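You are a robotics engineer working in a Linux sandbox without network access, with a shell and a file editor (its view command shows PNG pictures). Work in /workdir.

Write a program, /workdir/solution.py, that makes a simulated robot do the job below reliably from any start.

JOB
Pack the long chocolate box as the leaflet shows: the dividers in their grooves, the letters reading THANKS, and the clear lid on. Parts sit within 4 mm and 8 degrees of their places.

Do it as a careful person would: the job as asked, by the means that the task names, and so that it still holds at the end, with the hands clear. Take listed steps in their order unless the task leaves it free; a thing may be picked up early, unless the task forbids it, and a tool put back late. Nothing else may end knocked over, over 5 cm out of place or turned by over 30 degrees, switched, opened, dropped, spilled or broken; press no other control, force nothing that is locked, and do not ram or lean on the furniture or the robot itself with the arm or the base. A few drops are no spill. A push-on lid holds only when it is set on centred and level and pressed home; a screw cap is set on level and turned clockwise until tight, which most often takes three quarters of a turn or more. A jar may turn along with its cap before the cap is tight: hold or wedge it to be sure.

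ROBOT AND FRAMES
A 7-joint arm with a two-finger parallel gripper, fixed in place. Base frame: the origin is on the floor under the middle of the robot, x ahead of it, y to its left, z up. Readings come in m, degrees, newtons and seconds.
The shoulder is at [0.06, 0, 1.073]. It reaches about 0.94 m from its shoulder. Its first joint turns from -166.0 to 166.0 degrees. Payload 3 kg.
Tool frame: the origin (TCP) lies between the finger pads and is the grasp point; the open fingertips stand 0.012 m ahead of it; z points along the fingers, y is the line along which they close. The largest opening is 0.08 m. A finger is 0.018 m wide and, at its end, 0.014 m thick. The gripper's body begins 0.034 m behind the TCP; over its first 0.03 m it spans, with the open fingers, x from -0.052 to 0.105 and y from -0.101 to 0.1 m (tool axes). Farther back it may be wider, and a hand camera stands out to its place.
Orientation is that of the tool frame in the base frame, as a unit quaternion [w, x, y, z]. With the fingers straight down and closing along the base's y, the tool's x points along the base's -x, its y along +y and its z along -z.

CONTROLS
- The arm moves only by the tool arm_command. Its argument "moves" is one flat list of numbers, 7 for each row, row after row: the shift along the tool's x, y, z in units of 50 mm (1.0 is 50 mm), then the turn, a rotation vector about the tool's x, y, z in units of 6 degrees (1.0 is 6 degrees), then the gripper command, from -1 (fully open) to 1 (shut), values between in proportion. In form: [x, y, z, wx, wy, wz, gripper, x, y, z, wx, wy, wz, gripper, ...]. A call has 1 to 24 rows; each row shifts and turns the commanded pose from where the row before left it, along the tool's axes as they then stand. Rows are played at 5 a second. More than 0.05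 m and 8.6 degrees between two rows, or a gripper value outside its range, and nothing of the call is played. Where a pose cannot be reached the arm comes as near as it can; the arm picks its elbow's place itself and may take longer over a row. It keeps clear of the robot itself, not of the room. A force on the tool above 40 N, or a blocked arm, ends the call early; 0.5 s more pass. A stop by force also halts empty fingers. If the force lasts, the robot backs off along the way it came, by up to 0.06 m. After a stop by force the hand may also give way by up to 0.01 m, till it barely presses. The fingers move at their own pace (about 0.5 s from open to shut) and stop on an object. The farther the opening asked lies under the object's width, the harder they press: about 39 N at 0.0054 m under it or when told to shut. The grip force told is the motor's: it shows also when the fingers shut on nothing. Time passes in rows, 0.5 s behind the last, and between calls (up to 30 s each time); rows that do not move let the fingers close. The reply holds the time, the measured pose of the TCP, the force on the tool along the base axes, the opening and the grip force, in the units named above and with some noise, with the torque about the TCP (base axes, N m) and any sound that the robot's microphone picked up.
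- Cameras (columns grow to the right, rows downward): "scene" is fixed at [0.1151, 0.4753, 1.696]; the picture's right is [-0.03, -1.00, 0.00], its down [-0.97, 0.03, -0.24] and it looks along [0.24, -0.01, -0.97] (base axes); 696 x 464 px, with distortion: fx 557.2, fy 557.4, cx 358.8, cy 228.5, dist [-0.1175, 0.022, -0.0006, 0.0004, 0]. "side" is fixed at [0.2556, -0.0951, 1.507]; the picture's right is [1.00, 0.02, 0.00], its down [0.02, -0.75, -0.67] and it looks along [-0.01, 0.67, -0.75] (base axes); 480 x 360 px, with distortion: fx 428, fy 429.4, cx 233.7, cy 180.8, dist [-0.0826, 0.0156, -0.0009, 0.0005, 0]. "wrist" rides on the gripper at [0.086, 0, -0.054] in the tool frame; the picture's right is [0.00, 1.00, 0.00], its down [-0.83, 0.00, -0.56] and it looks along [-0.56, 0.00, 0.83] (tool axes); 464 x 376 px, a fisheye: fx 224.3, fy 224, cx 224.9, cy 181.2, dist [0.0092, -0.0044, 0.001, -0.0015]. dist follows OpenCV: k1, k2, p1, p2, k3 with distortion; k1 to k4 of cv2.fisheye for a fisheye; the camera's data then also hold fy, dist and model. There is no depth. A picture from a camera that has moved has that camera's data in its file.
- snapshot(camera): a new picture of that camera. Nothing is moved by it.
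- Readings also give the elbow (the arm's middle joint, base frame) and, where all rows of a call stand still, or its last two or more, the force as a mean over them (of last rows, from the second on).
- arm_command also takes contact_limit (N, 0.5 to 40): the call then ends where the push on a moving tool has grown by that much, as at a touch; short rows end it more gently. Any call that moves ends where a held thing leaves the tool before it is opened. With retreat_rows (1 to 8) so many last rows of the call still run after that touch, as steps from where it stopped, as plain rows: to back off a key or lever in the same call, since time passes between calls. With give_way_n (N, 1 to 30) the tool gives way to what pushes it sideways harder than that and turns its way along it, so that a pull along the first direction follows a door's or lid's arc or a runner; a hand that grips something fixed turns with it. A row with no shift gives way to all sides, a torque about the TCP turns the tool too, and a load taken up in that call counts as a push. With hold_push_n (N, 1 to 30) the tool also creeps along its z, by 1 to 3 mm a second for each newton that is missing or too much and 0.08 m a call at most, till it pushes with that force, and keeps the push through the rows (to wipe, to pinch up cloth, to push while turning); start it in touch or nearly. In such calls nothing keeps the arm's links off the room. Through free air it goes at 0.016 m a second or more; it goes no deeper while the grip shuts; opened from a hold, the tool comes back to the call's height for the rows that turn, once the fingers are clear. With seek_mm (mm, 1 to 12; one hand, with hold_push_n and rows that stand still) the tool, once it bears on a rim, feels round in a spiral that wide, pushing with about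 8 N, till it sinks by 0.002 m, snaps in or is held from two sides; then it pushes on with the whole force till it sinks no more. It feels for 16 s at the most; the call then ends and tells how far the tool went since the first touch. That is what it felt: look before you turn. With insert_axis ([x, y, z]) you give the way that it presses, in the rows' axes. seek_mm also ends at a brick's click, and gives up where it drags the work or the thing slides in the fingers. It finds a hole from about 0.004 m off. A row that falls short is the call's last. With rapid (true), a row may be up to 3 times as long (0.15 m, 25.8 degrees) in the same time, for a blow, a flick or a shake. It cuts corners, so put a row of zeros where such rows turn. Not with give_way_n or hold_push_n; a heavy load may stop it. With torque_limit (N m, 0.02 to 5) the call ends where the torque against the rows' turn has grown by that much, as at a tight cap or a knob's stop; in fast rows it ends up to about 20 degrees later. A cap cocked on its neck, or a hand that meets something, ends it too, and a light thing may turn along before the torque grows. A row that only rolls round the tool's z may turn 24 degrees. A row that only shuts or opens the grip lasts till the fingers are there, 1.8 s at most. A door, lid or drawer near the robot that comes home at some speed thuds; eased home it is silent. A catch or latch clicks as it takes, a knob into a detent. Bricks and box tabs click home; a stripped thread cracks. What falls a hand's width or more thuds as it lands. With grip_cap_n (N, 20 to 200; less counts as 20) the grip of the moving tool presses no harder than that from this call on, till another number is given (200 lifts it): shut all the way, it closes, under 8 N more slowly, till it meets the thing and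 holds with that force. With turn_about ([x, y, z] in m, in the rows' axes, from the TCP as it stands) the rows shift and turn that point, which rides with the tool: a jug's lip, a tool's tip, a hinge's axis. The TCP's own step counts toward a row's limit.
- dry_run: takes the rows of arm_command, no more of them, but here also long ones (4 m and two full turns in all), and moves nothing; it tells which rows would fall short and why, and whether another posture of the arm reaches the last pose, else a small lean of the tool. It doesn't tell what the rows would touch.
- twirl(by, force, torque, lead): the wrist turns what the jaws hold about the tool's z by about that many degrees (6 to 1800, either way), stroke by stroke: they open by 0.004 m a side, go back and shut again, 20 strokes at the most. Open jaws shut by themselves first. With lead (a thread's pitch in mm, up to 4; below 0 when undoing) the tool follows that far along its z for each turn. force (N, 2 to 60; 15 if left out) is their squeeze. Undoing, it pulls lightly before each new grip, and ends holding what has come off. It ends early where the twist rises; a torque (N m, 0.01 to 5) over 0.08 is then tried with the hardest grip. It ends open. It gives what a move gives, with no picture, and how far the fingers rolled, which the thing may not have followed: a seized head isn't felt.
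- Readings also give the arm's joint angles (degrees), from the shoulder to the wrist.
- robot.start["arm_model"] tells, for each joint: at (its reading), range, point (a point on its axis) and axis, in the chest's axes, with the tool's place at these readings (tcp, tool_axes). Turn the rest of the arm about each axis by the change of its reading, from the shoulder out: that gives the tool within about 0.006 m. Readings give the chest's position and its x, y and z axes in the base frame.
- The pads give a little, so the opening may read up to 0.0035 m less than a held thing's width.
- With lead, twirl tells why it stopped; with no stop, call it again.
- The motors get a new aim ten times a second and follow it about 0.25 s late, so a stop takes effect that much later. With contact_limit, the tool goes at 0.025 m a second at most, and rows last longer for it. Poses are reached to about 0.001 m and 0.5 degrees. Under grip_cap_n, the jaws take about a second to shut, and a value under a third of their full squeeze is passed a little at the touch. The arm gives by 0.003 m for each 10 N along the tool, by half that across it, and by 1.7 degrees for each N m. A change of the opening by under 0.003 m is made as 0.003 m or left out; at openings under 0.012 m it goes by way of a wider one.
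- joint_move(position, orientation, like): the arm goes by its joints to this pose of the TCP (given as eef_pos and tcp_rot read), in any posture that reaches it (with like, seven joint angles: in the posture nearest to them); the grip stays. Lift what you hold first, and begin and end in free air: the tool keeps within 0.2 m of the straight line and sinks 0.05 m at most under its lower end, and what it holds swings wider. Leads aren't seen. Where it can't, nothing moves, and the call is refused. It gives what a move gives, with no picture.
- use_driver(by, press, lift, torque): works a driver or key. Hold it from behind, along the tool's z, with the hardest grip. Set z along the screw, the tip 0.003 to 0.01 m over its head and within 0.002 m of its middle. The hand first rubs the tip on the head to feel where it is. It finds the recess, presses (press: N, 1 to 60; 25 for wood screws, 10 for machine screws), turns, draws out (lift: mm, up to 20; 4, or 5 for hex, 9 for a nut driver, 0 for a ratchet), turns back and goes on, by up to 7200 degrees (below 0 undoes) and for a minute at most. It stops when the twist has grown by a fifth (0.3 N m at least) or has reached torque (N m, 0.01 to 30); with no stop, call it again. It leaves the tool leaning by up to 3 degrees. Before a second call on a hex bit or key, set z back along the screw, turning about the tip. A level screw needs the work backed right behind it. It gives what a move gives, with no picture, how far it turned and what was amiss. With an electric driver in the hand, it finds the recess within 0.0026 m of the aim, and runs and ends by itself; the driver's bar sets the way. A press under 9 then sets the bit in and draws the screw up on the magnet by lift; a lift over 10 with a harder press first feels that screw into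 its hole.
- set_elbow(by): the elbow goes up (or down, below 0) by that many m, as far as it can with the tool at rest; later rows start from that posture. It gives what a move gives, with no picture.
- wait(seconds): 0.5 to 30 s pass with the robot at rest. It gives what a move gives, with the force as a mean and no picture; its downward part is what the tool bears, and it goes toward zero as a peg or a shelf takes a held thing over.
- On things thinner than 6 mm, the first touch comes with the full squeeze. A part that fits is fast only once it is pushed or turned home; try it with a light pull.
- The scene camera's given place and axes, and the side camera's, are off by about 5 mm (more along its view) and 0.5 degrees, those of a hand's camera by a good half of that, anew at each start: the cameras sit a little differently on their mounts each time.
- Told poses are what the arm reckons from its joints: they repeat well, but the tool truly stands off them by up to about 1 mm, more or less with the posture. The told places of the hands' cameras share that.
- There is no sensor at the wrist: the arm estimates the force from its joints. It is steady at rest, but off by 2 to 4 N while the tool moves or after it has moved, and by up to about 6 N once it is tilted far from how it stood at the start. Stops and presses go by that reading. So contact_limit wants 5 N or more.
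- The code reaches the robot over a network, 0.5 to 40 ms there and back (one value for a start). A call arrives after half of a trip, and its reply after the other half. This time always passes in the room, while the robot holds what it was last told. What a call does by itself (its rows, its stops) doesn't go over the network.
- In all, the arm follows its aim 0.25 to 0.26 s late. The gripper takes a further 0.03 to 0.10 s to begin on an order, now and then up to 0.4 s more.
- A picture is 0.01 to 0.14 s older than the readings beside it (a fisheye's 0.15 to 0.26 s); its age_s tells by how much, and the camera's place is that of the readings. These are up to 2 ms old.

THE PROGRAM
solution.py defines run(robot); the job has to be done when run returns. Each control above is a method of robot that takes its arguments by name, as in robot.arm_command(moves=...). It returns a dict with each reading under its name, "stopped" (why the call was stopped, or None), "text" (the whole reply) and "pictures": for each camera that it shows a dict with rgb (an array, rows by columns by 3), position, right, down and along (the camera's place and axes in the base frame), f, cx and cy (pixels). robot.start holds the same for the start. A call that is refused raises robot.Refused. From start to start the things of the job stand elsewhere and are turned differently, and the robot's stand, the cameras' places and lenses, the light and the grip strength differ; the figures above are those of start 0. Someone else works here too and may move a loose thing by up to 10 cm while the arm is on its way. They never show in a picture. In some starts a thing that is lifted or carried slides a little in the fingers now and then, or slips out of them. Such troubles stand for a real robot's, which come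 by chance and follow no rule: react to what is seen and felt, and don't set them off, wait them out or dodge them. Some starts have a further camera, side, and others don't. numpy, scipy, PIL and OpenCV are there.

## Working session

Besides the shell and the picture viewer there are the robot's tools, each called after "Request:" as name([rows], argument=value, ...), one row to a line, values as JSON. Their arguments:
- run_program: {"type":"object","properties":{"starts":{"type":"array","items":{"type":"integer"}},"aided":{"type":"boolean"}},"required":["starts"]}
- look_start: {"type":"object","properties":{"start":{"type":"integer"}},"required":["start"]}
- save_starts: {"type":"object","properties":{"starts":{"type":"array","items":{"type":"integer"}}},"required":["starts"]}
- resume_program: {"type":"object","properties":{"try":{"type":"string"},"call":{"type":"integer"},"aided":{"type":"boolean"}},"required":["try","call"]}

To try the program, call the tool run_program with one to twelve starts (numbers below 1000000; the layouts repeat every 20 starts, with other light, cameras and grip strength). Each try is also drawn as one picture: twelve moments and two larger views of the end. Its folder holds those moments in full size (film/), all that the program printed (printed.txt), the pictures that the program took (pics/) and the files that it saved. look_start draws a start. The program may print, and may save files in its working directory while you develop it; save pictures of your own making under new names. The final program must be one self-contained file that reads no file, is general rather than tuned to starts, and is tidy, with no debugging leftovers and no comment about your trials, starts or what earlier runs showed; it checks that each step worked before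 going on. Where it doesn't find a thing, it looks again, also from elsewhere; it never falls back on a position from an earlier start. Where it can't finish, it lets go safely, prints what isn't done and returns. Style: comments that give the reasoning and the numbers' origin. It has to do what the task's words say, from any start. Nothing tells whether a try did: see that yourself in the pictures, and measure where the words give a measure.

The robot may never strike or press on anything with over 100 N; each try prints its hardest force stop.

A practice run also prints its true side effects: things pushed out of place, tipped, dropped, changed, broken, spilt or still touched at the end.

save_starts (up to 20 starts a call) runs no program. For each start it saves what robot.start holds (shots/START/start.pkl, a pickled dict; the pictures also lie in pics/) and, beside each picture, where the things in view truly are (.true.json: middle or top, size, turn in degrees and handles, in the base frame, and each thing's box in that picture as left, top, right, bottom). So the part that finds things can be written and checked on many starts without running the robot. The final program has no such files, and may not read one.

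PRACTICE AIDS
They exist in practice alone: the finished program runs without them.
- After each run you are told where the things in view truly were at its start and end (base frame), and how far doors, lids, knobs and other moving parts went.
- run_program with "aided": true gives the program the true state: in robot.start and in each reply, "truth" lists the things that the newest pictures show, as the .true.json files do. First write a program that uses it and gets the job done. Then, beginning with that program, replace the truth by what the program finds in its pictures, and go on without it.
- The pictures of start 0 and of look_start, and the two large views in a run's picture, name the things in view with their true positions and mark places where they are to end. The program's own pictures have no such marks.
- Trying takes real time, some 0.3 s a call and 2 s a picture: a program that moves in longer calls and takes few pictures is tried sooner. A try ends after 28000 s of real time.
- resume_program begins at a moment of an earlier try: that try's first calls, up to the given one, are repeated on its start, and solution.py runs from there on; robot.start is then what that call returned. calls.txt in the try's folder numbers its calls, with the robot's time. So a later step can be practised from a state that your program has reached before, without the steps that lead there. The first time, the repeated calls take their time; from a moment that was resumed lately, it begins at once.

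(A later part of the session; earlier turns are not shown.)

View /workdir/v/a.png

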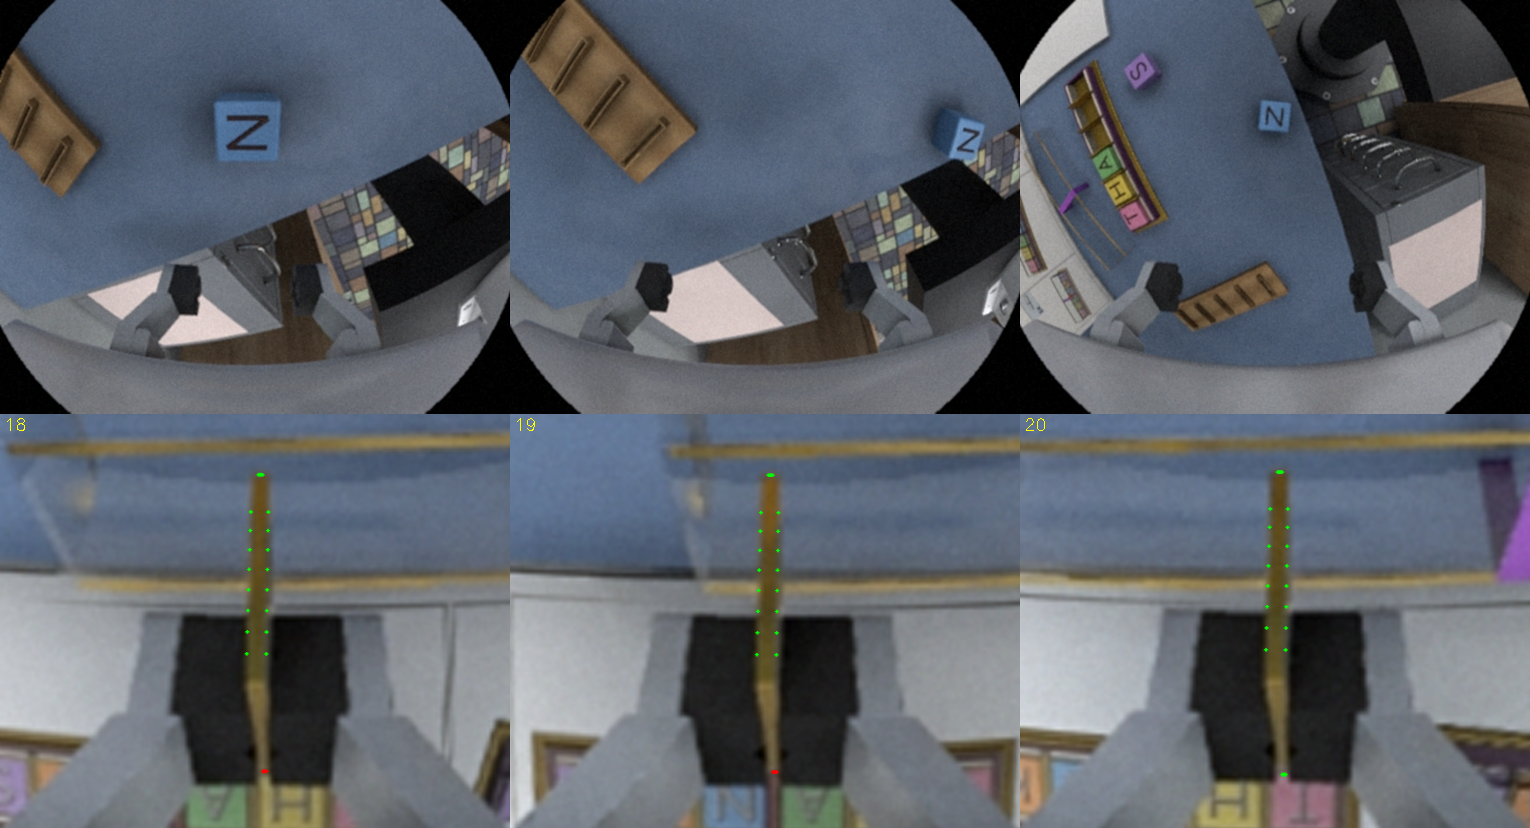

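```bash
cd /workdir && wc -l src/*.py && cat src/a_geometry.py src/f_arm.py
```

```text
  133 src/a_geometry.py
  244 src/b_vision.py
  107 src/c_parts.py
  155 src/d_survey.py
  131 src/e_letters.py
  157 src/f_arm.py
  249 src/g_job.py
  399 src/h_pack.py
 1575 total
"""Pack the chocolate box: five dividers, the letters THANKS, the clear lid.

Everything is measured with the wrist camera. A survey from above finds the parts by colour; close
up, models of their edges are fitted to the pictures. The box is measured again from right above
each place, in the same picture as the held part, so that the arm's own errors cancel.

Lengths are mm and angles degrees. Poses are 4 x 4 matrices in the base frame, with z counted from
the table top. The parts' sizes were measured on close pictures of them.
"""
import copy
from functools import lru_cache, partial

import cv2
import numpy as np
from scipy import ndimage
from scipy.optimize import least_squares
from scipy.spatial.transform import Rotation

# ---------------------------------------------------------------------------------------- poses

TABLE_HEIGHT = 720.0    # nominal; every close fit measures the height of its part again
SHOULDER = np.array([60.0, 0.0, 1073.0 - TABLE_HEIGHT])


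def pose(position=(0, 0, 0), axes=np.eye(3)):
    matrix = np.eye(4)
    matrix[:3, :3], matrix[:3, 3] = axes, position
    return matrix


def shift(x=0.0, y=0.0, z=0.0):
    return pose((x, y, z))


def turn(x=0.0, y=0.0, z=0.0):
    """The turn by a rotation vector."""
    return pose(axes=cv2.Rodrigues(np.radians([x, y, z]))[0])


def step(six):
    """The pose of a shift and a rotation vector, given as six numbers."""
    return shift(*six[:3]) @ turn(*six[3:])


def six_of(matrix):
    return np.r_[matrix[:3, 3], Rotation.from_matrix(matrix[:3, :3]).as_rotvec(degrees=True)]


def inv(matrix):
    return pose(-matrix[:3, 3] @ matrix[:3, :3], matrix[:3, :3].T)


def apply(matrix, points):
    return np.asarray(points, float) @ matrix[:3, :3].T + matrix[:3, 3]


def flat(x, y, heading, z=0.0):
    """The pose of something that stands level."""
    return shift(x, y, z) @ turn(z=heading)


def heading_of(matrix):
    return np.degrees(np.arctan2(matrix[1, 0], matrix[0, 0]))


def tilt_of(matrix):
    return np.degrees(np.arccos(np.clip(matrix[2, 2], -1, 1)))


def levelled(matrix):
    return flat(matrix[0, 3], matrix[1, 3], heading_of(matrix), matrix[2, 3])


def raised(matrix, height):
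    return shift(z=height) @ matrix


def wrap(angle):
    return (angle + 180) % 360 - 180


def distance(a, b):
    return np.linalg.norm(a[:3, 3] - b[:3, 3])


def azimuth(point):
    """The direction of a point as seen from the shoulder."""
    return np.degrees(np.arctan2(point[1] - SHOULDER[1], point[0] - SHOULDER[0]))


DOWN = turn(x=180)      # turns a level frame into that of a tool that points down, same x


class Block:
    """A cuboid, given by two corners in a frame: an obstacle, or something that hides the view."""

    def __init__(self, low, high, frame=np.eye(4)):
        low, high = np.minimum(low, high), np.maximum(low, high)
        self.frame = frame @ shift(*(low + high) / 2)
        self.half = (high - low) / 2

    def moved(self, matrix):
        return Block(-self.half, self.half, matrix @ self.frame)

    def grown(self, margin):
        return Block(-self.half - margin, self.half + margin, self.frame)

    def gap(self, points):
        """The distance of each point from the block, below 0 inside."""
        out = np.abs(apply(inv(self.frame), points)) - self.half
        return np.linalg.norm(np.maximum(out, 0), axis=-1) + np.minimum(out.max(-1), 0)

    def hides(self, points, eye):
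        """Which points are hidden from the eye; those on the visible surface are not."""
        local = inv(self.frame)
        start = apply(local, points)
        ray = apply(local, eye) - start
        ray[np.abs(ray) < 1e-9] = 1e-9
        a, b = (0.4 - self.half - start) / ray, (self.half - 0.4 - start) / ray
        enter, leave = np.minimum(a, b).max(-1), np.maximum(a, b).min(-1)
        return (leave > np.maximum(enter, 0)) & (enter < 1)

    def surface(self, spacing):
        """Points all over the block's faces."""
        lines = [np.linspace(-h, h, int(np.ceil(2 * h / spacing)) + 1) for h in self.half]
        points = np.stack(np.meshgrid(*lines), -1).reshape(-1, 3)
        return apply(self.frame, points[(np.abs(points) > self.half - 1e-6).any(1)])


def centred(x, y, bottom, top, frame=np.eye(4)):
    """A block of half sizes x and y around the z axis."""
    return Block((-x, -y, bottom), (x, y, top), frame)


# ------------------------------------------------------------------------------------------ arm

class Trouble(Exception):
    """A step did not go as planned; the message says how."""


def polar(tool):
    """A tool pose as (radius, azimuth, height, spin, pitch, roll). The spin is the heading of the
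    tool's x less the azimuth. The last joint can't go round: it leaves out spins of 25 to 80."""
    heading, pitch, roll = Rotation.from_matrix((tool @ DOWN)[:3, :3]).as_euler('ZYX', degrees=True)
    towards = azimuth(tool[:3, 3])
    return np.array([np.linalg.norm((tool[:3, 3] - SHOULDER)[:2]), towards, tool[2, 3],
                     (heading - towards - 52) % 360 + 52, -pitch, roll])


def from_polar(radius, towards, height, spin, pitch, roll):
    return (flat(*SHOULDER[:2], towards) @ flat(radius, 0, spin, height) @ DOWN @ turn(y=pitch) @ turn(x=roll))


def wrist_of(tool):
    """The wrist's centre: 207 mm behind the TCP and 88 mm off the tool's axis, on the robot's side."""
    behind = apply(tool, (0, 0, -207))
    inward = SHOULDER - behind
    inward -= tool[:3, 2] * (inward @ tool[:3, 2])
    return behind + 88 * inward / np.linalg.norm(inward)


def in_reach(tool):
    """A quick test; the stretched arm puts the wrist 718 mm from the shoulder."""
    radius, _, _, spin, _, _ = polar(tool)
    return radius > 170 and 85 < spin < 380 and np.linalg.norm(wrist_of(tool) - SHOULDER) < 712


# What stands out behind the fingers: the body, the camera on its bracket, and the flange.
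HAND = np.vstack([Block((-34, -101, -110), (34, 101, -34)).surface(12),
                  Block((-52, -45, -90), (105, 45, -34)).surface(12),
                  Block((-50, -50, -260), (50, 50, -110)).surface(35)])
# The wrist and the end of the forearm, around the wrist's centre: x points away from the robot.
FOREARM = Block((-200, -130, -60), (60, 130, 60)).surface(30)


@lru_cache(None)
def finger_points(opening):
    return np.vstack([block.surface(6) for block in hand_blocks(opening)[1:]])


class Surroundings:
    """What the hand has to keep clear of: low things, the tall leaflet, and the parts being worked
    on, which only the fingers may come near."""

    def __init__(self, low=(), tall=(), worked=()):
        self.low, self.tall, self.worked = low, tall, worked

    def clear(self, tool, opening, held=None):
        body, fingers = apply(tool, HAND), apply(tool, finger_points(opening))
        points = np.vstack([body, fingers] + ([held.moved(tool).surface(10)] if held else []))
        wrist = wrist_of(tool)
        forearm = apply(flat(*wrist[:2], azimuth(wrist), wrist[2]), FOREARM)
        # The leaflet is given more room than the rest, since it is only measured from afar.
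        tests = ((self.low, points[points[:, 2] < 50], 2), (self.worked, body[body[:, 2] < 50], 2),
                 (self.tall, np.vstack([points, forearm]), 7))
        return fingers[:, 2].min() > 1 and body[:, 2].min() > 6 and all(
            block.gap(near).min(initial=99) > room for blocks, near, room in tests for block in blocks)


GRIP_FORCE = 20         # N, the gentlest grip there is: the parts are card, chocolate and thin plastic
CARRY_HEIGHT = 72       # of the TCP; what it holds then passes 12 mm over the tallest loose part


class Arm:
    """Moves the tool to poses. It ends some 0.5 mm off the commanded one; about half of such a miss
    lasts and half is chance, so the next move takes out half of it."""

    def __init__(self, robot):
        self.robot, self.opening = robot, 80
        self.read(robot.start)
        self.origin = self.tool         # where the next move is reckoned from

    def read(self, reply):
        w, x, y, z = reply['tcp_rot']
        self.tool = pose(np.multiply(reply['eef_pos'], 1000) - (0, 0, TABLE_HEIGHT),
                         Rotation.from_quat([x, y, z, w]).as_matrix())
        self.width, self.force = 1000 * reply['grip_width'], np.array(reply['force'])

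    def row(self, change):
        six = six_of(change)
        return [*six[:3] / 50, *six[3:] / 6, 1 - self.opening / 40]

    def play(self, rows, **limits):
        """Play rows; returns why the arm stopped short, or None."""
        for first in range(0, len(rows), 24):
            reply = self.robot.arm_command(moves=[float(x) for row in rows[first:first + 24] for x in row],
                                           grip_cap_n=GRIP_FORCE, **limits)
            self.read(reply)
            if reply['stopped']:
                self.origin = self.tool
                return reply['stopped']
        return None

    def move(self, *goals, stride=45, touch=None):
        """Go straight from goal to goal, by `stride` mm a row. With `touch` (N) the move ends at a
        contact, and then returns False."""
        rows, here = [], self.origin
        for goal in goals:
            start, six = here, six_of(inv(here) @ goal)
            count = int(max(np.linalg.norm(six[:3]) / stride, np.linalg.norm(six[3:]) / min(8, stride))) + 1
            for i in range(count):
                there = start @ step(six * (i + 1) / count)
                rows.append(self.row(inv(here) @ there))
                here = there
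        stopped = self.play(rows + [self.row(np.eye(4))], **({'contact_limit': touch} if touch else {}))
        if stopped and not (touch and 'as much as was asked' in stopped):
            raise Trouble(f'the arm stopped: {stopped}')
        if not stopped and distance(self.tool, here) > 8:
            self.origin = self.tool
            raise Trouble('the arm fell short')
        if not stopped:
            self.origin = here @ step(six_of(inv(here) @ self.tool) / 2)
        return not stopped

    def set_opening(self, opening):
        self.opening = opening
        self.play([self.row(np.eye(4))] * 2)

    def accepts(self, goals):
        """Whether the arm itself finds the whole way in reach."""
        rows = [self.row(inv(a) @ b) for a, b in zip([self.tool, *goals], goals)]
        try:
            return not self.robot.dry_run(moves=[float(x) for row in rows for x in row]).get('would fall short')
        except self.robot.Refused:
            return False

    def routes(self, goal, around, held=None):
        """Free ways to a pose, the lowest first. They swing round the shoulder, so that the last
        joint never has to pass its stop, and draw in towards the robot where the leaflet is near."""
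        start, end = polar(self.tool), polar(goal)
        end[1] = start[1] + wrap(end[1] - start[1])
        for height, inward in ((CARRY_HEIGHT, 0), (CARRY_HEIGHT, 50), (100, 0), (100, 100), (140, 50),
                               (140, 150), (220, 100), (330, 0)):
            corners = [start, start.copy(), start.copy(), end.copy(), end.copy(), end]
            for corner in corners[1:-1]:
                corner[2] = max(corner[2], height)
            for corner in corners[2:-2]:
                corner[0] = max(corner[0] - inward, 300 if inward else 0)
            way = []
            for a, b in zip(corners, corners[1:]):
                units = np.abs(b - a) * (1 / 60, a[0] / 57.3 / 60, 1 / 120, 1 / 21, 1 / 15, 1 / 15)
                count = int(np.ceil(np.linalg.norm(units) - 0.02))
                way += [from_polar(*(a + (b - a) * (i + 1) / count)) for i in range(count)]
            if all(around.clear(tool, self.opening, held) for tool in way):
                yield way or [goal]

    def way_to(self, goal, around, held=None):
        return next((way for way in self.routes(goal, around, held)
                     if self.accepts(way[::-1][::len(way) // 24 + 1][::-1])), None)
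```

```bash
cd /workdir && cat src/g_job.py
```

```text
# ------------------------------------------------------------------------------------ workplace

STEADY = (1.5, 1.5, 0.7, 0.3, 0.3, 0.6)     # how far a standing part seems to move from view to view


def groove(box, index):
    """Where a divider belongs: its length lies across the box."""
    return box @ flat((index - 2) * PITCH, 0, 90, FLOOR + CARD[2])


def slot(rack, index):
    return rack @ shift(0, (index - 2) * 36, 10 + CARD[2])


def cell(box, letter):
    return box @ shift((WORD.index(letter) - 2.5) * PITCH, 0, FLOOR + LETTER[2])


def lid_seat(box):
    """The lid goes over the walls and stands on the base."""
    return box @ shift(z=FLOOR + LID[2])


def both_ways(where):
    return [where, where @ turn(z=180)]


def nearest_way(where, like):
    """Of the two ways round of a symmetric part, the one that is turned most like a given pose."""
    return max(both_ways(where), key=lambda way: way[:3, 0] @ like[:3, 0])


def hover(tool):
    return raised(tool, max(CARRY_HEIGHT + 3 - tool[2, 3], 20))


class Missing(Trouble):
    """A part is not where it was last seen."""

    def __init__(self, name):
        super().__init__(f'the {name} is not to be seen')
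        self.name = name


class Parts(dict):
    """The poses of the things on the table, by name."""

    def __missing__(self, name):
        raise Missing(name)


class Workplace:
    """What is known of the things on the table, and the ways to find out more."""

    def __init__(self, robot):
        self.robot, self.arm, self.mount, self.parts = robot, Arm(robot), MOUNT, Parts()
        self.grooves, self.cells, self.slots = set(), set(), set(range(5))      # those that are filled
        self.held = self.grip = None        # the name of the held part, and its pose in the tool frame
        self.chart = self.bare = None
        # The fixed camera is aimed at the middle of the work.
        scene = robot.start['pictures']['scene']
        eye = np.multiply(scene['position'], 1000) - (0, 0, TABLE_HEIGHT)
        self.centre = (eye - np.multiply(scene['along'], eye[2] / scene['along'][2]))[:2]

    def blocks(self, *names):
        blocks = []
        for name in names:
            where = self.parts.get(name)
            if where is None:
                continue
            if name == 'leaflet':
                blocks += LEAFLET.at(where)
            elif name == 'box':
                blocks += BOX.at(where) + [Block(-CARD, CARD, groove(where, i)) for i in self.grooves]
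                blocks += [Block(-LETTER, LETTER, cell(where, letter)) for letter in self.cells]
            elif name == 'rack':
                blocks += RACK.at(where) + [Block(-CARD, CARD, slot(where, i)) for i in self.slots]
            elif name == 'lid':
                blocks.append(Block(-LID, LID, where))
            else:                   # a loose letter, however it may be turned or propped up
                blocks.append(centred(19, 19, 0, 35, flat(*where[:2, 3], 0)))
        return blocks

    def others(self, *names):
        return self.blocks(*(name for name in self.parts if name not in names))

    def around(self, *worked):
        return Surroundings(self.others('leaflet', *worked), self.blocks('leaflet'), self.blocks(*worked))

    def held_block(self):
        if self.held:
            half = dict(divider=CARD, lid=LID, rack=PLATE).get(self.held, LETTER)
            return Block(-half, half, self.grip)
        return None

    def feasible(self, tool, opening, *worked):
        """Whether the hand can come down to this pose from above."""
        if not (in_reach(tool) and in_reach(hover(tool))):
            return False
        around = self.around(*worked)
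        return around.clear(tool, opening) and around.clear(hover(tool), opening)

    def free(self, tool):
        return in_reach(tool) and self.around().clear(tool, self.arm.opening, self.held_block())

    def go(self, tools):
        """Go to the first of these poses that there is a free way to."""
        for tool in filter(self.free, tools):
            way = self.arm.way_to(tool, self.around(), self.held_block())
            if way:
                self.arm.move(*way)
                return
        raise Trouble('there is no free way')

    def look(self):
        picture = self.robot.snapshot(camera='wrist')['pictures']['wrist']
        view = View(picture, self.arm.width, self.mount, 1)
        view.balance(table_gain(view, view.tool[:2, 3]))
        if self.held and self.held != 'lid':
            view.hand.append(self.held_block().moved(view.tool).grown(1))
        return view

    def look_from(self, tools):
        self.go(tools)
        return self.look()

    def look_over(self, tool, aside=0):
        """Look at a place with the hand turned as it is to work there. Where there is room, the
        hand stands back, so that the camera looks steeply down and a held part hides nothing."""
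        frame = levelled(hover(tool))
        return self.look_from(frame @ shift(-back, side, up) @ inv(frame) @ hover(tool) for side in (aside, 0)
                              for back, up in ((50, 0), (25, 0), (25, 25), (0, 0), (-25, 25)))

    def viewpoints(self, point, reach, pitch, spins):
        """Poses from which the camera has a point in the middle of its picture, that far away."""
        return [flat(*point[:2], azimuth(point) + spin, point[2]) @ DOWN @ turn(y=pitch)
                @ shift(*-MOUNT[:3, 3] - reach * MOUNT[:3, 2]) for spin in spins]

    def survey(self, wide=False):
        """Find everything from high up, where the hand passes over the 265 mm of the leaflet."""
        self.arm.move(raised(self.arm.tool, max(CARRY_HEIGHT - self.arm.tool[2, 3], 0)))
        if 'leaflet' not in self.parts:
            self.arm.move(raised(self.arm.tool, max(310 - self.arm.tool[2, 3], 0)))
        towards = azimuth(self.centre)
        radius = np.clip(np.linalg.norm(self.centre - SHOULDER[:2]) - 30, 380, 600)
        spots = [(170, 0), (0, 0), (-170, 0)] + wide * [(-330, 60), (-110, 120), (110, 120), (330, 60)]
        views = [self.look_from(from_polar(radius - back - more, towards + swing, 310, 180 - swing, 15, 0)
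                                for more in (0, 60)) for aside, back in spots for swing in [np.degrees(aside / radius)]]
        self.chart = Chart(views, self.centre)
        if self.mount is MOUNT:
            self.find('leaflet', self.chart)
            self.find('box', self.chart)
            self.calibrate()
            self.chart = Chart(views, self.centre)
        for name in ('leaflet', 'box', 'rack', 'lid', *WORD):
            if name != self.held and name not in self.cells:
                self.find(name, self.chart)
        self.bare = bare_table(self.chart)

    def find(self, name, chart):
        """Look a part up on a chart; returns whether it is there."""
        taken = np.zeros(chart.xy.shape[:2], bool)
        for other, x, y in (('box', 122, 38), ('rack', 38, 98)):
            if name not in (other, 'box') and other in self.parts:
                taken |= chart.covered(self.parts[other], x, y)
        if name == 'leaflet':
            where = find_leaflet(chart)
            chart.hide([] if where is None else LEAFLET.at(where)[:1])
        elif name in WORD:
            on_table = ndimage.distance_transform_edt(~bare_table(chart)) * chart.CELL < 80
            places = find_letter(chart, name, on_table & ~taken)
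            where = flat(*places[0], 0, 15) if places else None
        else:
            where = dict(box=find_box, rack=find_rack, lid=find_lid)[name](chart, taken)
            if where is not None:
                # The slots and cells keep their numbers; at first, the word is to read from the
                # side that the leaflet is read from.
                like = self.parts.get(name, self.parts.get('leaflet', flat(0, 0, azimuth(self.centre) - 90)))
                where = nearest_way(where, like)
        if where is not None:
            self.parts[name] = where
        return where is not None

    def search(self, name):
        """Look for a part around where it was, and failing that on the whole table."""
        if name in self.parts and self.mount is not MOUNT:
            point = self.parts[name][:3, 3]
            views = [self.look_from(self.viewpoints(point, 270, 15, spins))
                     for spins in ((210, 180, 250, 290), (150, 180, 110))]
            chart = Chart(views, point[:2])
            chart.hide(self.blocks('leaflet')[:1])
            if self.find(name, chart):
                return
        self.survey(wide=True)

    def calibrate(self):
        """Find the camera's true place on the hand: seen with the hand turned and tipped in
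        different ways, the box has to stay where it is."""
        views, box = list(self.chart.views), self.parts['box']
        for reach, pitch, spins in ((230, 25, (180, 200, 160)), (190, 0, (110, 130, 150)),
                                    (190, 0, (200, 180, 220)), (190, 25, (290, 260, 230))):
            views.append(self.look_from(self.viewpoints(box[:3, 3], reach, pitch, spins)))
        fits = [fit(BOX, [view], box, (4, 4, 3, 0.5, 0.5, 1), self.blocks('leaflet'), 12) for view in views]
        good = [(view, where) for view, (where, share) in zip(views, fits) if share > 0.55]
        if len(good) < 5:
            raise Missing('box')
        self.mount, self.parts['box'] = fit_mount(BOX, *zip(*good), flat(*box[:2, 3], heading_of(box)))
        for view in views:
            view.mount = self.mount

    def refit(self, name, view):
        """Measure the box, the rack or the lid again; it has to be about where it was."""
        model, height, least = dict(box=(BOX, 0, 0.55), rack=(RACK, 0, 0.6), lid=(LID_MODEL, LID[2], 0.45))[name]
        last = self.parts[name]
        if name != 'lid':       # what it holds hides some of its edges, and goes along with it
            model = copy.copy(model)
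            model.blocks = [block.moved(inv(last)) for block in self.blocks(name)]
        where, share = fit(model, [view], flat(*last[:2, 3], heading_of(last), height), STEADY,
                           self.others(name, 'lid'), 10)
        if share < least:
            raise Missing(name)
        self.parts[name] = levelled(where)
        return self.parts[name]

    def measure_letter(self, letter):
        """A loose letter's full pose, from two views or more, and whether its strokes were seen."""
        near = self.parts[letter][:3, 3]
        blocks = self.blocks('box', 'rack', 'leaflet')
        spots = [(35, 55), (35, -55), (100, 50), (100, -50), (15, 0)]       # of the camera, from the letter
        for spin in (np.clip(polar(self.arm.tool)[3], 130, 330), 180, 230, 130, 280, 350):
            frame = flat(*near[:2], azimuth(near) + spin, 90)
            tools = list(filter(self.free, (frame @ shift(x - MOUNT[0, 3], y) @ DOWN for x, y in spots)))
            if len(tools) > 2:
                break
        silhouettes = []
        for tool in tools:
            silhouette = Silhouette(self.look_from([tool]), letter, near, blocks)
            if not silhouette.found:
                continue
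            silhouettes.append(silhouette)
            near = silhouette.at_height(15)
            if len(silhouettes) > 1:
                where, read, share = letter_pose(letter, silhouettes, near, blocks)
                if share > 0.55 and (read or tool is tools[-1]):
                    self.parts[letter] = where
                    return where, read
        raise Missing(letter)
```

```bash
cd /workdir && sed -n 1,330p src/h_pack.py
```

```text
# ------------------------------------------------------------------------------------------ job

TOUCH = 9               # N; less than 8 is mistaken for a contact when the arm changes direction
PRESS = 2.5             # mm; the arm gives by that much for some 6 N

# The parts have less play than the arm and the camera together can be off by. So each is tipped,
# one corner goes in first with room to spare, and nudges its wall while the part is levelled: that
# leaves all the play to the other side. Given are that corner and the steps of its way, as
# (x, y, z, turn about x, turn about y) from its place; x points to the camera's side of the hand.
WAYS_IN = dict(
    # 0.5 mm of play to each wall, whose rim is 14 mm up.
    divider=((-CARD[0], 0, -CARD[2]),
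             [(2.2, 0, 18, 0, -10), (2.2, 0, 10.5, 0, -10), (-1.5, 0, 10.2, 0, -9.5), (-2.2, 0, 10, 0, -5),
              (-2.8, 0, 8, 0, -1), (-2.4, 0, 1, 0, 0)]),
    # 1.75 mm to each divider, whose top is 26 mm up.
    letter=((-LETTER[0], 0, -LETTER[2]),
            [(1.5, 0, 30, 0, -10), (1.5, 0, 23, 0, -10), (-1.2, 0, 22.5, 0, -9), (-1.2, 0, 21.5, 0, 0),
             (0, 0, 18, 0, 0), (0, 0, 1, 0, 0)]),
    # About 1 mm all round the walls; it is levelled first across the box and then along it.
    lid=(-LID, [(-1.8, -1.8, 18, 6, -3), (-1.8, -1.8, 11, 6, -3), (1.5, 1.5, 10.8, 6, -3), (1.5, 1.5, 10.5, 0, -3),
                (1.5, 0.8, 10, 0, 0), (0.5, 0.3, 6, 0, 0), (0.5, 0.3, 0, 0, 0)]))


def way_in(kind, place, grip):
    """The tool's poses on the way into a place."""
    corner, steps = WAYS_IN[kind]
    tool = place @ inv(grip)
    pivot = nearest_way(place, tool) @ shift(*corner)
    return [pivot @ step((*numbers, 0)) @ inv(pivot) @ tool for numbers in steps]


def from_above(top, depth, pitch=0):
    """The tool's pose in a part's frame, closing along its y, with the fingertips reaching `depth`
    below its top."""
    tips = 12 * np.cos(np.radians(pitch)) + 9 * abs(np.sin(np.radians(pitch)))
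    return shift(z=top - depth + tips) @ DOWN @ turn(y=pitch)


def effort(pick, put):
    """Less is better: little turning of the wrist, well away from its stops."""
    a, b = polar(pick)[3], polar(put)[3]
    return abs(a - b) + abs(a - 230) / 2 + abs(b - 230) / 2


def in_place(where, place):
    """Whether a part sits within the 4 mm and 8 degrees that the job allows."""
    miss = six_of(inv(place) @ where)
    return np.linalg.norm(miss[:3]) < 4 and np.linalg.norm(miss[3:]) < 8


class Packer(Workplace):
    """The steps of the job. Each may be begun again after a trouble, with or without its part in hand."""

    def __init__(self, robot):
        super().__init__(robot)
        self.rack_home = None       # once the rack has been drawn away: the hold, and where it stood

    # -- taking and putting

    def can_put(self, kind, place, grip, opening, *gone):
        way = way_in(kind, place, grip)
        return all(self.feasible(tool, opening, 'box', *gone) for tool in (way[1], way[-1]))

    def plan_hold(self, kind, name, part, holds, openings, places):
        """Of the holds (tool poses in the part's frame) and their mirror images, the first with
        which the part can be both taken and put into one of the places; or None."""
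        for hold in holds:
            plans = [(effort(part @ way, place @ way), way) for way in (hold, turn(z=180) @ hold)
                     if self.feasible(part @ way, openings[0], name)
                     for place in places if self.can_put(kind, place, inv(way), openings[1], name)]
            if plans:
                return min(plans, key=lambda plan: plan[0])[1]
        return None

    def holds(self, width):
        """Whether the fingers have stopped on something that wide; the pads give by up to 3.5 mm."""
        return max(width - 3.5, 0.7) < self.arm.width < width + 1.5

    def pick(self, name, part, hold, width):
        """Come down over a part and take it."""
        arm, tool, opening = self.arm, part @ hold, self.arm.opening
        arm.move(hover(tool), raised(tool, 24))
        if not arm.move(tool, stride=5, touch=TOUCH):
            self.lift()
            raise Trouble(f'the fingers met something on the way to the {name}')
        arm.set_opening(0)
        if not self.holds(width):
            self.release(opening)
            raise Trouble(f'the fingers did not get the {name}')
        # The pads bring the part to their middle and square to themselves.
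        planned, measured = inv(hold), inv(arm.tool) @ part
        self.held, self.grip = name, shift(*(measured - planned)[:3, 3] * (1, 0, 1)) @ planned
        self.parts.pop(name, None)

    def lift(self):
        self.arm.move(hover(self.arm.tool), stride=15)

    def release(self, opening):
        self.arm.set_opening(opening)
        self.held = None
        self.lift()

    def check_grip(self, view, model):
        """Measure the held part again: it can slide and turn in the plane of the pads. Returns
        whether it showed clearly."""
        view = copy.copy(view)
        view.hand = [] if self.held == 'divider' else view.hand[:len(hand_blocks(0))]
        where, share = fit(model, [view], view.tool @ self.grip, (1.2, 0.5, 2.5, 0.2, 2, 0.4), reach=10)
        if share < (0.9 if self.held == 'divider' else 0.6):       # a divider needs both its ends
            return False
        self.grip = inv(view.tool) @ where
        return True

    def insert(self, kind, place_in, either_way, model, opening):
        """Put the held part into its place, which `place_in` gives for a pose of the box, and let
        go. Returns the place, turned as the part is."""
        arm, place = self.arm, place_in(self.parts['box'])
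        ways = [way for way in both_ways(place)[:1 + either_way] if self.can_put(kind, way, self.grip, opening)]
        if not ways:
            raise Trouble(f'the place for the {self.held} is out of reach')
        place = min(ways, key=lambda way: effort(arm.tool, way @ inv(self.grip)))
        for aside in (0, 25, -25):      # another background may show the held part better
            view = self.look_over(place @ inv(self.grip), aside)
            place = nearest_way(place_in(self.refit('box', view)), place)
            if self.check_grip(view, model):
                break
        way = way_in(kind, place, self.grip)
        if kind == 'letter':        # the fingertips have to stay over the rim
            tips = apply(way[-1], finger_points(opening))[:, 2].min() - self.parts['box'][2, 3]
            way[-1] = raised(way[-1], max(RIM + 1 - tips, 0))
        arm.move(raised(way[0], max(CARRY_HEIGHT - way[0][2, 3], 10)), raised(way[0], 10))
        arm.move(way[0])
        if not arm.move(*way[1:], stride=2, touch=TOUCH) and distance(arm.tool, way[-1]) > 2.5:
            self.lift()
            raise Trouble(f'the {self.held} did not go in')
        self.release(opening)
        # The box has gone along with the nudge.
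        self.parts['box'] = levelled(shift(*(way[-1] @ self.grip - place)[:2, 3]) @ self.parts['box'])
        return place

    def confirm(self, model, place_in, turned, least):
        """Whether the part that was just let go shows in its place, from one side or the other."""
        tool = self.arm.tool
        for aside in (35, -35):
            view = self.look_over(raised(tool, -20), aside)
            box = self.refit('box', view)
            place = nearest_way(place_in(box), turned)
            where, share = fit(model, [view], place, (1.2, 1.2, 1.2, 2, 2, 1.5), BOX.at(box), 5)
            if share > least and in_place(where, place):
                return True
        return False

    # -- sliding

    def plan_slide(self, name, half, holds, opening, serves):
        """For the rack or the lid: a hold, and the shortest free way over the table to a pose that serves."""
        self.survey()
        start = self.parts[name]
        room = self.bare | self.chart.covered(start, half[0] + 15, half[1] + 15)
        others, shell = self.others(name), Block(-half, half).surface(10)
        holds = [hold for hold in holds if self.feasible(start @ hold, opening, name)]
        steps = [0, 15, -15, 30, -30, 45, -45, 60, -60, 80, -80, 110, -110, 150, -150]
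        changes = [(x, y, angle) for x in steps for y in steps for angle in (0, 12, -12, 24, -24)]
        for change in sorted(changes, key=lambda change: np.hypot(*change[:2]) + abs(change[2]))[1:] if holds else ():
            way = [start @ flat(*np.multiply(change, share)) for share in (0.25, 0.5, 0.75, 1)]
            # It has to serve even if the part stays a little behind.
            if (all(block.gap(apply(at, shell)).min() > 4 for at in way for block in others)
                    and serves(start @ flat(*np.multiply(change, 0.8))) and serves(way[-1])
                    and all(room[self.chart.covered(at, *half[:2])].mean() > 0.95 for at in way)):
                for hold in holds:
                    if all(self.feasible(at @ hold, opening, name) for at in way):
                        return hold, way
        raise Trouble(f'there is no room to slide the {name}')

    def slide_rack(self, hold, goal):
        """Take the rack by its plate and draw it over the table."""
        self.arm.set_opening(74)
        rack = self.refit('rack', self.look_over(self.parts['rack'] @ hold))
        self.pick('rack', rack, hold, 2 * PLATE[0])
        try:
            self.arm.move(raised(flat(*goal[:2, 3], heading_of(goal), rack[2, 3]) @ hold, 0.5), stride=4, touch=TOUCH)
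        finally:
            self.parts['rack'] = levelled(self.arm.tool @ self.grip)
            self.release(74)

    def slide_lid(self):
        """Draw the lid out from under the leaflet, with the fingertips on its top."""
        presses = [turn(z=spin) @ from_above(LID[2], PRESS, pitch) for pitch in (0, -8) for spin in (90, -90)]
        press, way = self.plan_slide('lid', LID, presses, 50, lambda lid: self.plan_lid(lid) is not None)
        self.arm.set_opening(50)
        lid = self.refit('lid', self.look_over(self.parts['lid'] @ press))
        self.arm.move(hover(lid @ press), raised(lid @ press, 10))
        self.arm.move(*(flat(*at[:2, 3], heading_of(at), lid[2, 3]) @ press for at in (lid, *way)), stride=4)
        self.parts['lid'] = way[-1]
        self.lift()

    # -- dividers

    def plan_divider(self, rack, source, index):
        """The hand is tipped where it has to reach far or keep clear of something."""
        holds = [from_above(CARD[2], 15, pitch) for pitch in (0, 10, -10, 20, -15)]
        places = both_ways(groove(self.parts['box'], index))
        return self.plan_hold('divider', 'rack', slot(rack, source), holds, (14, 14), places)

    def fetch_divider(self, index):
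        """Take the nearest divider; if it is too far off or under the leaflet, draw the rack nearer."""
        source = min(self.slots, key=lambda i: polar(slot(self.parts['rack'], i))[0])
        if self.plan_divider(self.parts['rack'], source, index) is None:
            holds = [flat(0, y, spin) @ from_above(2 * PLATE[2], 7) for y in (0, 45, -45, 75, -75) for spin in (90, -90)]
            hold, way = self.plan_slide('rack', PLATE, holds, 74, lambda rack: all(
                self.plan_divider(rack, i, index) is not None for i in self.slots))
            self.rack_home = self.rack_home or (hold, self.parts['rack'])
            self.slide_rack(hold, way[-1])
        hold = self.plan_divider(self.parts['rack'], source, index)
        if hold is None:
            raise Trouble('no divider is in reach')
        self.arm.set_opening(14)
        rack = self.refit('rack', self.look_over(slot(self.parts['rack'], source) @ hold))
        self.pick('divider', slot(rack, source), hold, 2 * CARD[1])
        self.slots.remove(source)
        self.lift()

    def place_divider(self, index):
        if not self.held:
            self.fetch_divider(index)
        place_in = partial(groove, index=index)
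        place = self.insert('divider', place_in, True, HELD_CARD, 14)
        self.grooves.add(index)
        if not self.confirm(SEATED_CARD, place_in, place, 0.6):
            print('UNCONFIRMED divider', index)

    # -- letters

    def plan_letter(self, letter, where):
        """A hold across the letter's height, so that the fingers come down over the box's walls and
        not on the dividers; or None."""
        if tilt_of(where) > 40:
            return None
        places = both_ways(cell(self.parts['box'], letter))[:1 + (letter in TWO_WAY)]
        holds = [from_above(LETTER[2], 11, pitch) for pitch in (0, 10, -10, 20, -20)]
        return self.plan_hold('letter', letter, where, holds, (42, 38), places)

    def free_spots(self, name, near):
        """Bare places on the table to put a part down, the nearest first."""
        room = ndimage.distance_transform_edt(self.bare) * self.chart.CELL
        spots = self.chart.xy[::8, ::8][room[::8, ::8] > 45]
        points = np.column_stack([spots, np.full(len(spots), 5)])
        spots = spots[np.min([block.gap(points) for block in self.others(name)], 0) > 50]
        radius = np.linalg.norm(spots - SHOULDER[:2], axis=1)
        picked = []
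        for spot in spots[np.argsort(np.linalg.norm(spots - near, axis=1) + 2 * np.abs(radius - 480).clip(120))]:
            if all(np.linalg.norm(spot - other) > 55 for other in picked):
                picked.append(spot)
        return picked[:14]

    def plan_shift(self, letter, where):
        """For a letter that can't go straight into the box: a hold, and a pose to let go of it in,
        from which it can. One that lies on its side or face is tipped over its edge."""
        faces = (turn(), turn(x=180), turn(x=90), turn(x=-90), turn(y=90), turn(y=-90))
        resting = max(faces, key=lambda face: (where @ face)[2, 2])
        top = np.abs(resting[:3, 2]) @ LETTER
        moves = []          # the pitch to take it at, the hold, and the pitch to let go at
        for frame in (resting @ turn(z=spin) for spin in (0, 90, 180, 270)):
            side = frame[2, 0]          # 1 where the strokes face the camera
            if tilt_of(where) < 45:
                ways = [(pitch, 13, pitch) for pitch in (0, 15, -15, 30)]
            elif side > 0.5 or tilt_of(where) > 135:
                ways = [(-18, 18, 45), (-10, 18, 48)]
            else:
                ways = [(45, 18, -18), (38, 18, -20)] if side < -0.5 else []
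            moves += [(abs(pitch), frame @ from_above(top, depth, pitch), last) for pitch, depth, last in ways]
        spots = self.free_spots(letter, where[:2, 3])
        for _, hold, last_pitch in sorted(moves, key=lambda move: move[0]):
            if not self.feasible(where @ hold, 42, letter):
                continue
            for spot in spots:
                for spin in sorted(range(100, 380, 30), key=lambda spin: abs(spin - polar(where @ hold)[3])):
                    drop = flat(*spot, azimuth(spot) + spin) @ DOWN @ turn(y=last_pitch) @ pose(axes=hold[:3, :3].T)
                    drop = raised(drop, 0.7 - foot_of(drop))
                    if self.feasible(drop @ hold, 50, letter) and (tilt_of(drop) > 45 or self.plan_letter(
                            letter, flat(*spot, heading_of(drop), LETTER[2])) is not None):
                        return hold, drop
        raise Trouble(f'there is no way to take the {letter}')

    def take_letter(self, letter, where, read, hold):
        self.arm.set_opening(42)
        view = self.look_over(where @ hold)
        sigma = np.where(np.abs(where[2, :3]) > 0.7, 0.3, 1.5)      # it can't have moved up or down
        seen, share = fit(letter_model(letter, read), [view], where, (*sigma, *(0.6 / sigma)),
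                          self.blocks('box', 'rack', 'leaflet'), 6)
        if share < 0.5:
            raise Missing(letter)
        self.pick(letter, seen, hold, 2 * np.abs(hold[:3, 1]) @ LETTER)
        self.lift()

    def set_down(self, where, opening):
        tool = where @ inv(self.grip)
        self.go([hover(tool)])
        self.arm.move(raised(tool, 14))
        self.arm.move(tool, stride=3, touch=TOUCH)
        self.parts[self.held] = flat(*where[:2, 3], heading_of(where), where[2, 3])
        self.release(opening)

    def fetch_letter(self, letter):
        for _ in range(4):
            self.arm.set_opening(80)
            where, read = self.measure_letter(letter)
            hold = self.plan_letter(letter, where) if read else None
            if hold is not None:
                self.take_letter(letter, where, read, hold)
                return
            hold, drop = self.plan_shift(letter, where)
            self.take_letter(letter, where, read, hold)
            self.set_down(drop, 50)
        raise Trouble(f'the {letter} could not be turned up')

    def place_letter(self, letter):
        if not self.held:
            self.fetch_letter(letter)
        place_in = partial(cell, letter=letter)
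        place = self.insert('letter', place_in, letter in TWO_WAY, letter_model(letter), 38)
        self.cells.add(letter)
        if not self.confirm(Model(stroke_edges(letter)), place_in, place, 0.7):
            print('UNCONFIRMED', letter)

    # -- lid

    def plan_lid(self, lid):
        holds = [from_above(LID[2], 16, pitch) for pitch in (0, 10, -10)]
```

```bash
cd /workdir && sed -n 330,800p src/h_pack.py
```

```text
        holds = [from_above(LID[2], 16, pitch) for pitch in (0, 10, -10)]
        return self.plan_hold('lid', 'lid', lid, holds, (60, 62), both_ways(lid_seat(self.parts['box'])))

    def place_lid(self):
        if not self.held:
            if self.plan_lid(self.parts['lid']) is None:
                self.slide_lid()
            hold = self.plan_lid(self.parts['lid'])
            self.arm.set_opening(60)
            lid = self.refit('lid', self.look_over(self.parts['lid'] @ hold))
            self.pick('lid', lid, hold, 2 * LID[1])
            self.lift()
        place = self.insert('lid', lid_seat, True, LID_MODEL, 62)
        if not self.closed():
            print('UNCONFIRMED lid')

    def closed(self):
        """Whether the lid shows in its place, with the word under it. The box's walls can't be
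        made out through the lid, so the letters tell where the box is."""
        box = self.parts['box']
        for back in (60, 30):
            view = self.look_from(box @ flat(0, 0, spin, 115) @ shift(-back) @ DOWN for spin in (90, -90, 0, 180))
            offsets = []
            for letter in WORD:
                where, share = fit(Model(stroke_edges(letter)), [view], cell(box, letter), (2, 2, 1, 1, 1, 2), reach=6)
                if share > 0.7:
                    offsets.append((where - cell(box, letter))[:3, 3])
            if len(offsets) > 3:        # glare or the ribbon may hide one or two
                seat = lid_seat(shift(*np.mean(offsets, 0)[:2]) @ box)
                lid, share = fit(LID_MODEL, [view], seat, (2, 2, 2, 1, 1, 1))
                if share > 0.5 and in_place(lid, seat):
                    return True
        return False

    # -- the whole

    def attempt(self, action, *arguments):
        for _ in range(5):
            try:
                return action(*arguments)
            except Trouble as trouble:
                print(action.__name__, *[a for a in arguments if not hasattr(a,'shape')], ':', trouble)
                if self.held and self.arm.width < 0.7:
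                    name, where = self.held, self.arm.tool @ self.grip
                    self.release(80)
                    print('LOST', name, where[:3, 3].round())
                    self.look_over(levelled(self.arm.tool) @ DOWN)
                    if name == 'divider':
                        raise
                    self.parts[name] = flat(*where[:2, 3], heading_of(where), 15)
                elif isinstance(trouble, Missing):
                    self.search(trouble.name)
        raise Trouble('gave up')

    def pack(self):
        self.attempt(self.survey)
        for index in range(5):
            self.attempt(self.place_divider, index)
        if self.rack_home:
            self.attempt(self.slide_rack, *self.rack_home)
        for letter in WORD:
            self.attempt(self.place_letter, letter)
        self.attempt(self.place_lid)


def run(robot):
    try:
        Packer(robot).pack()
    except Trouble as trouble:
        print('FAILED', trouble)
```

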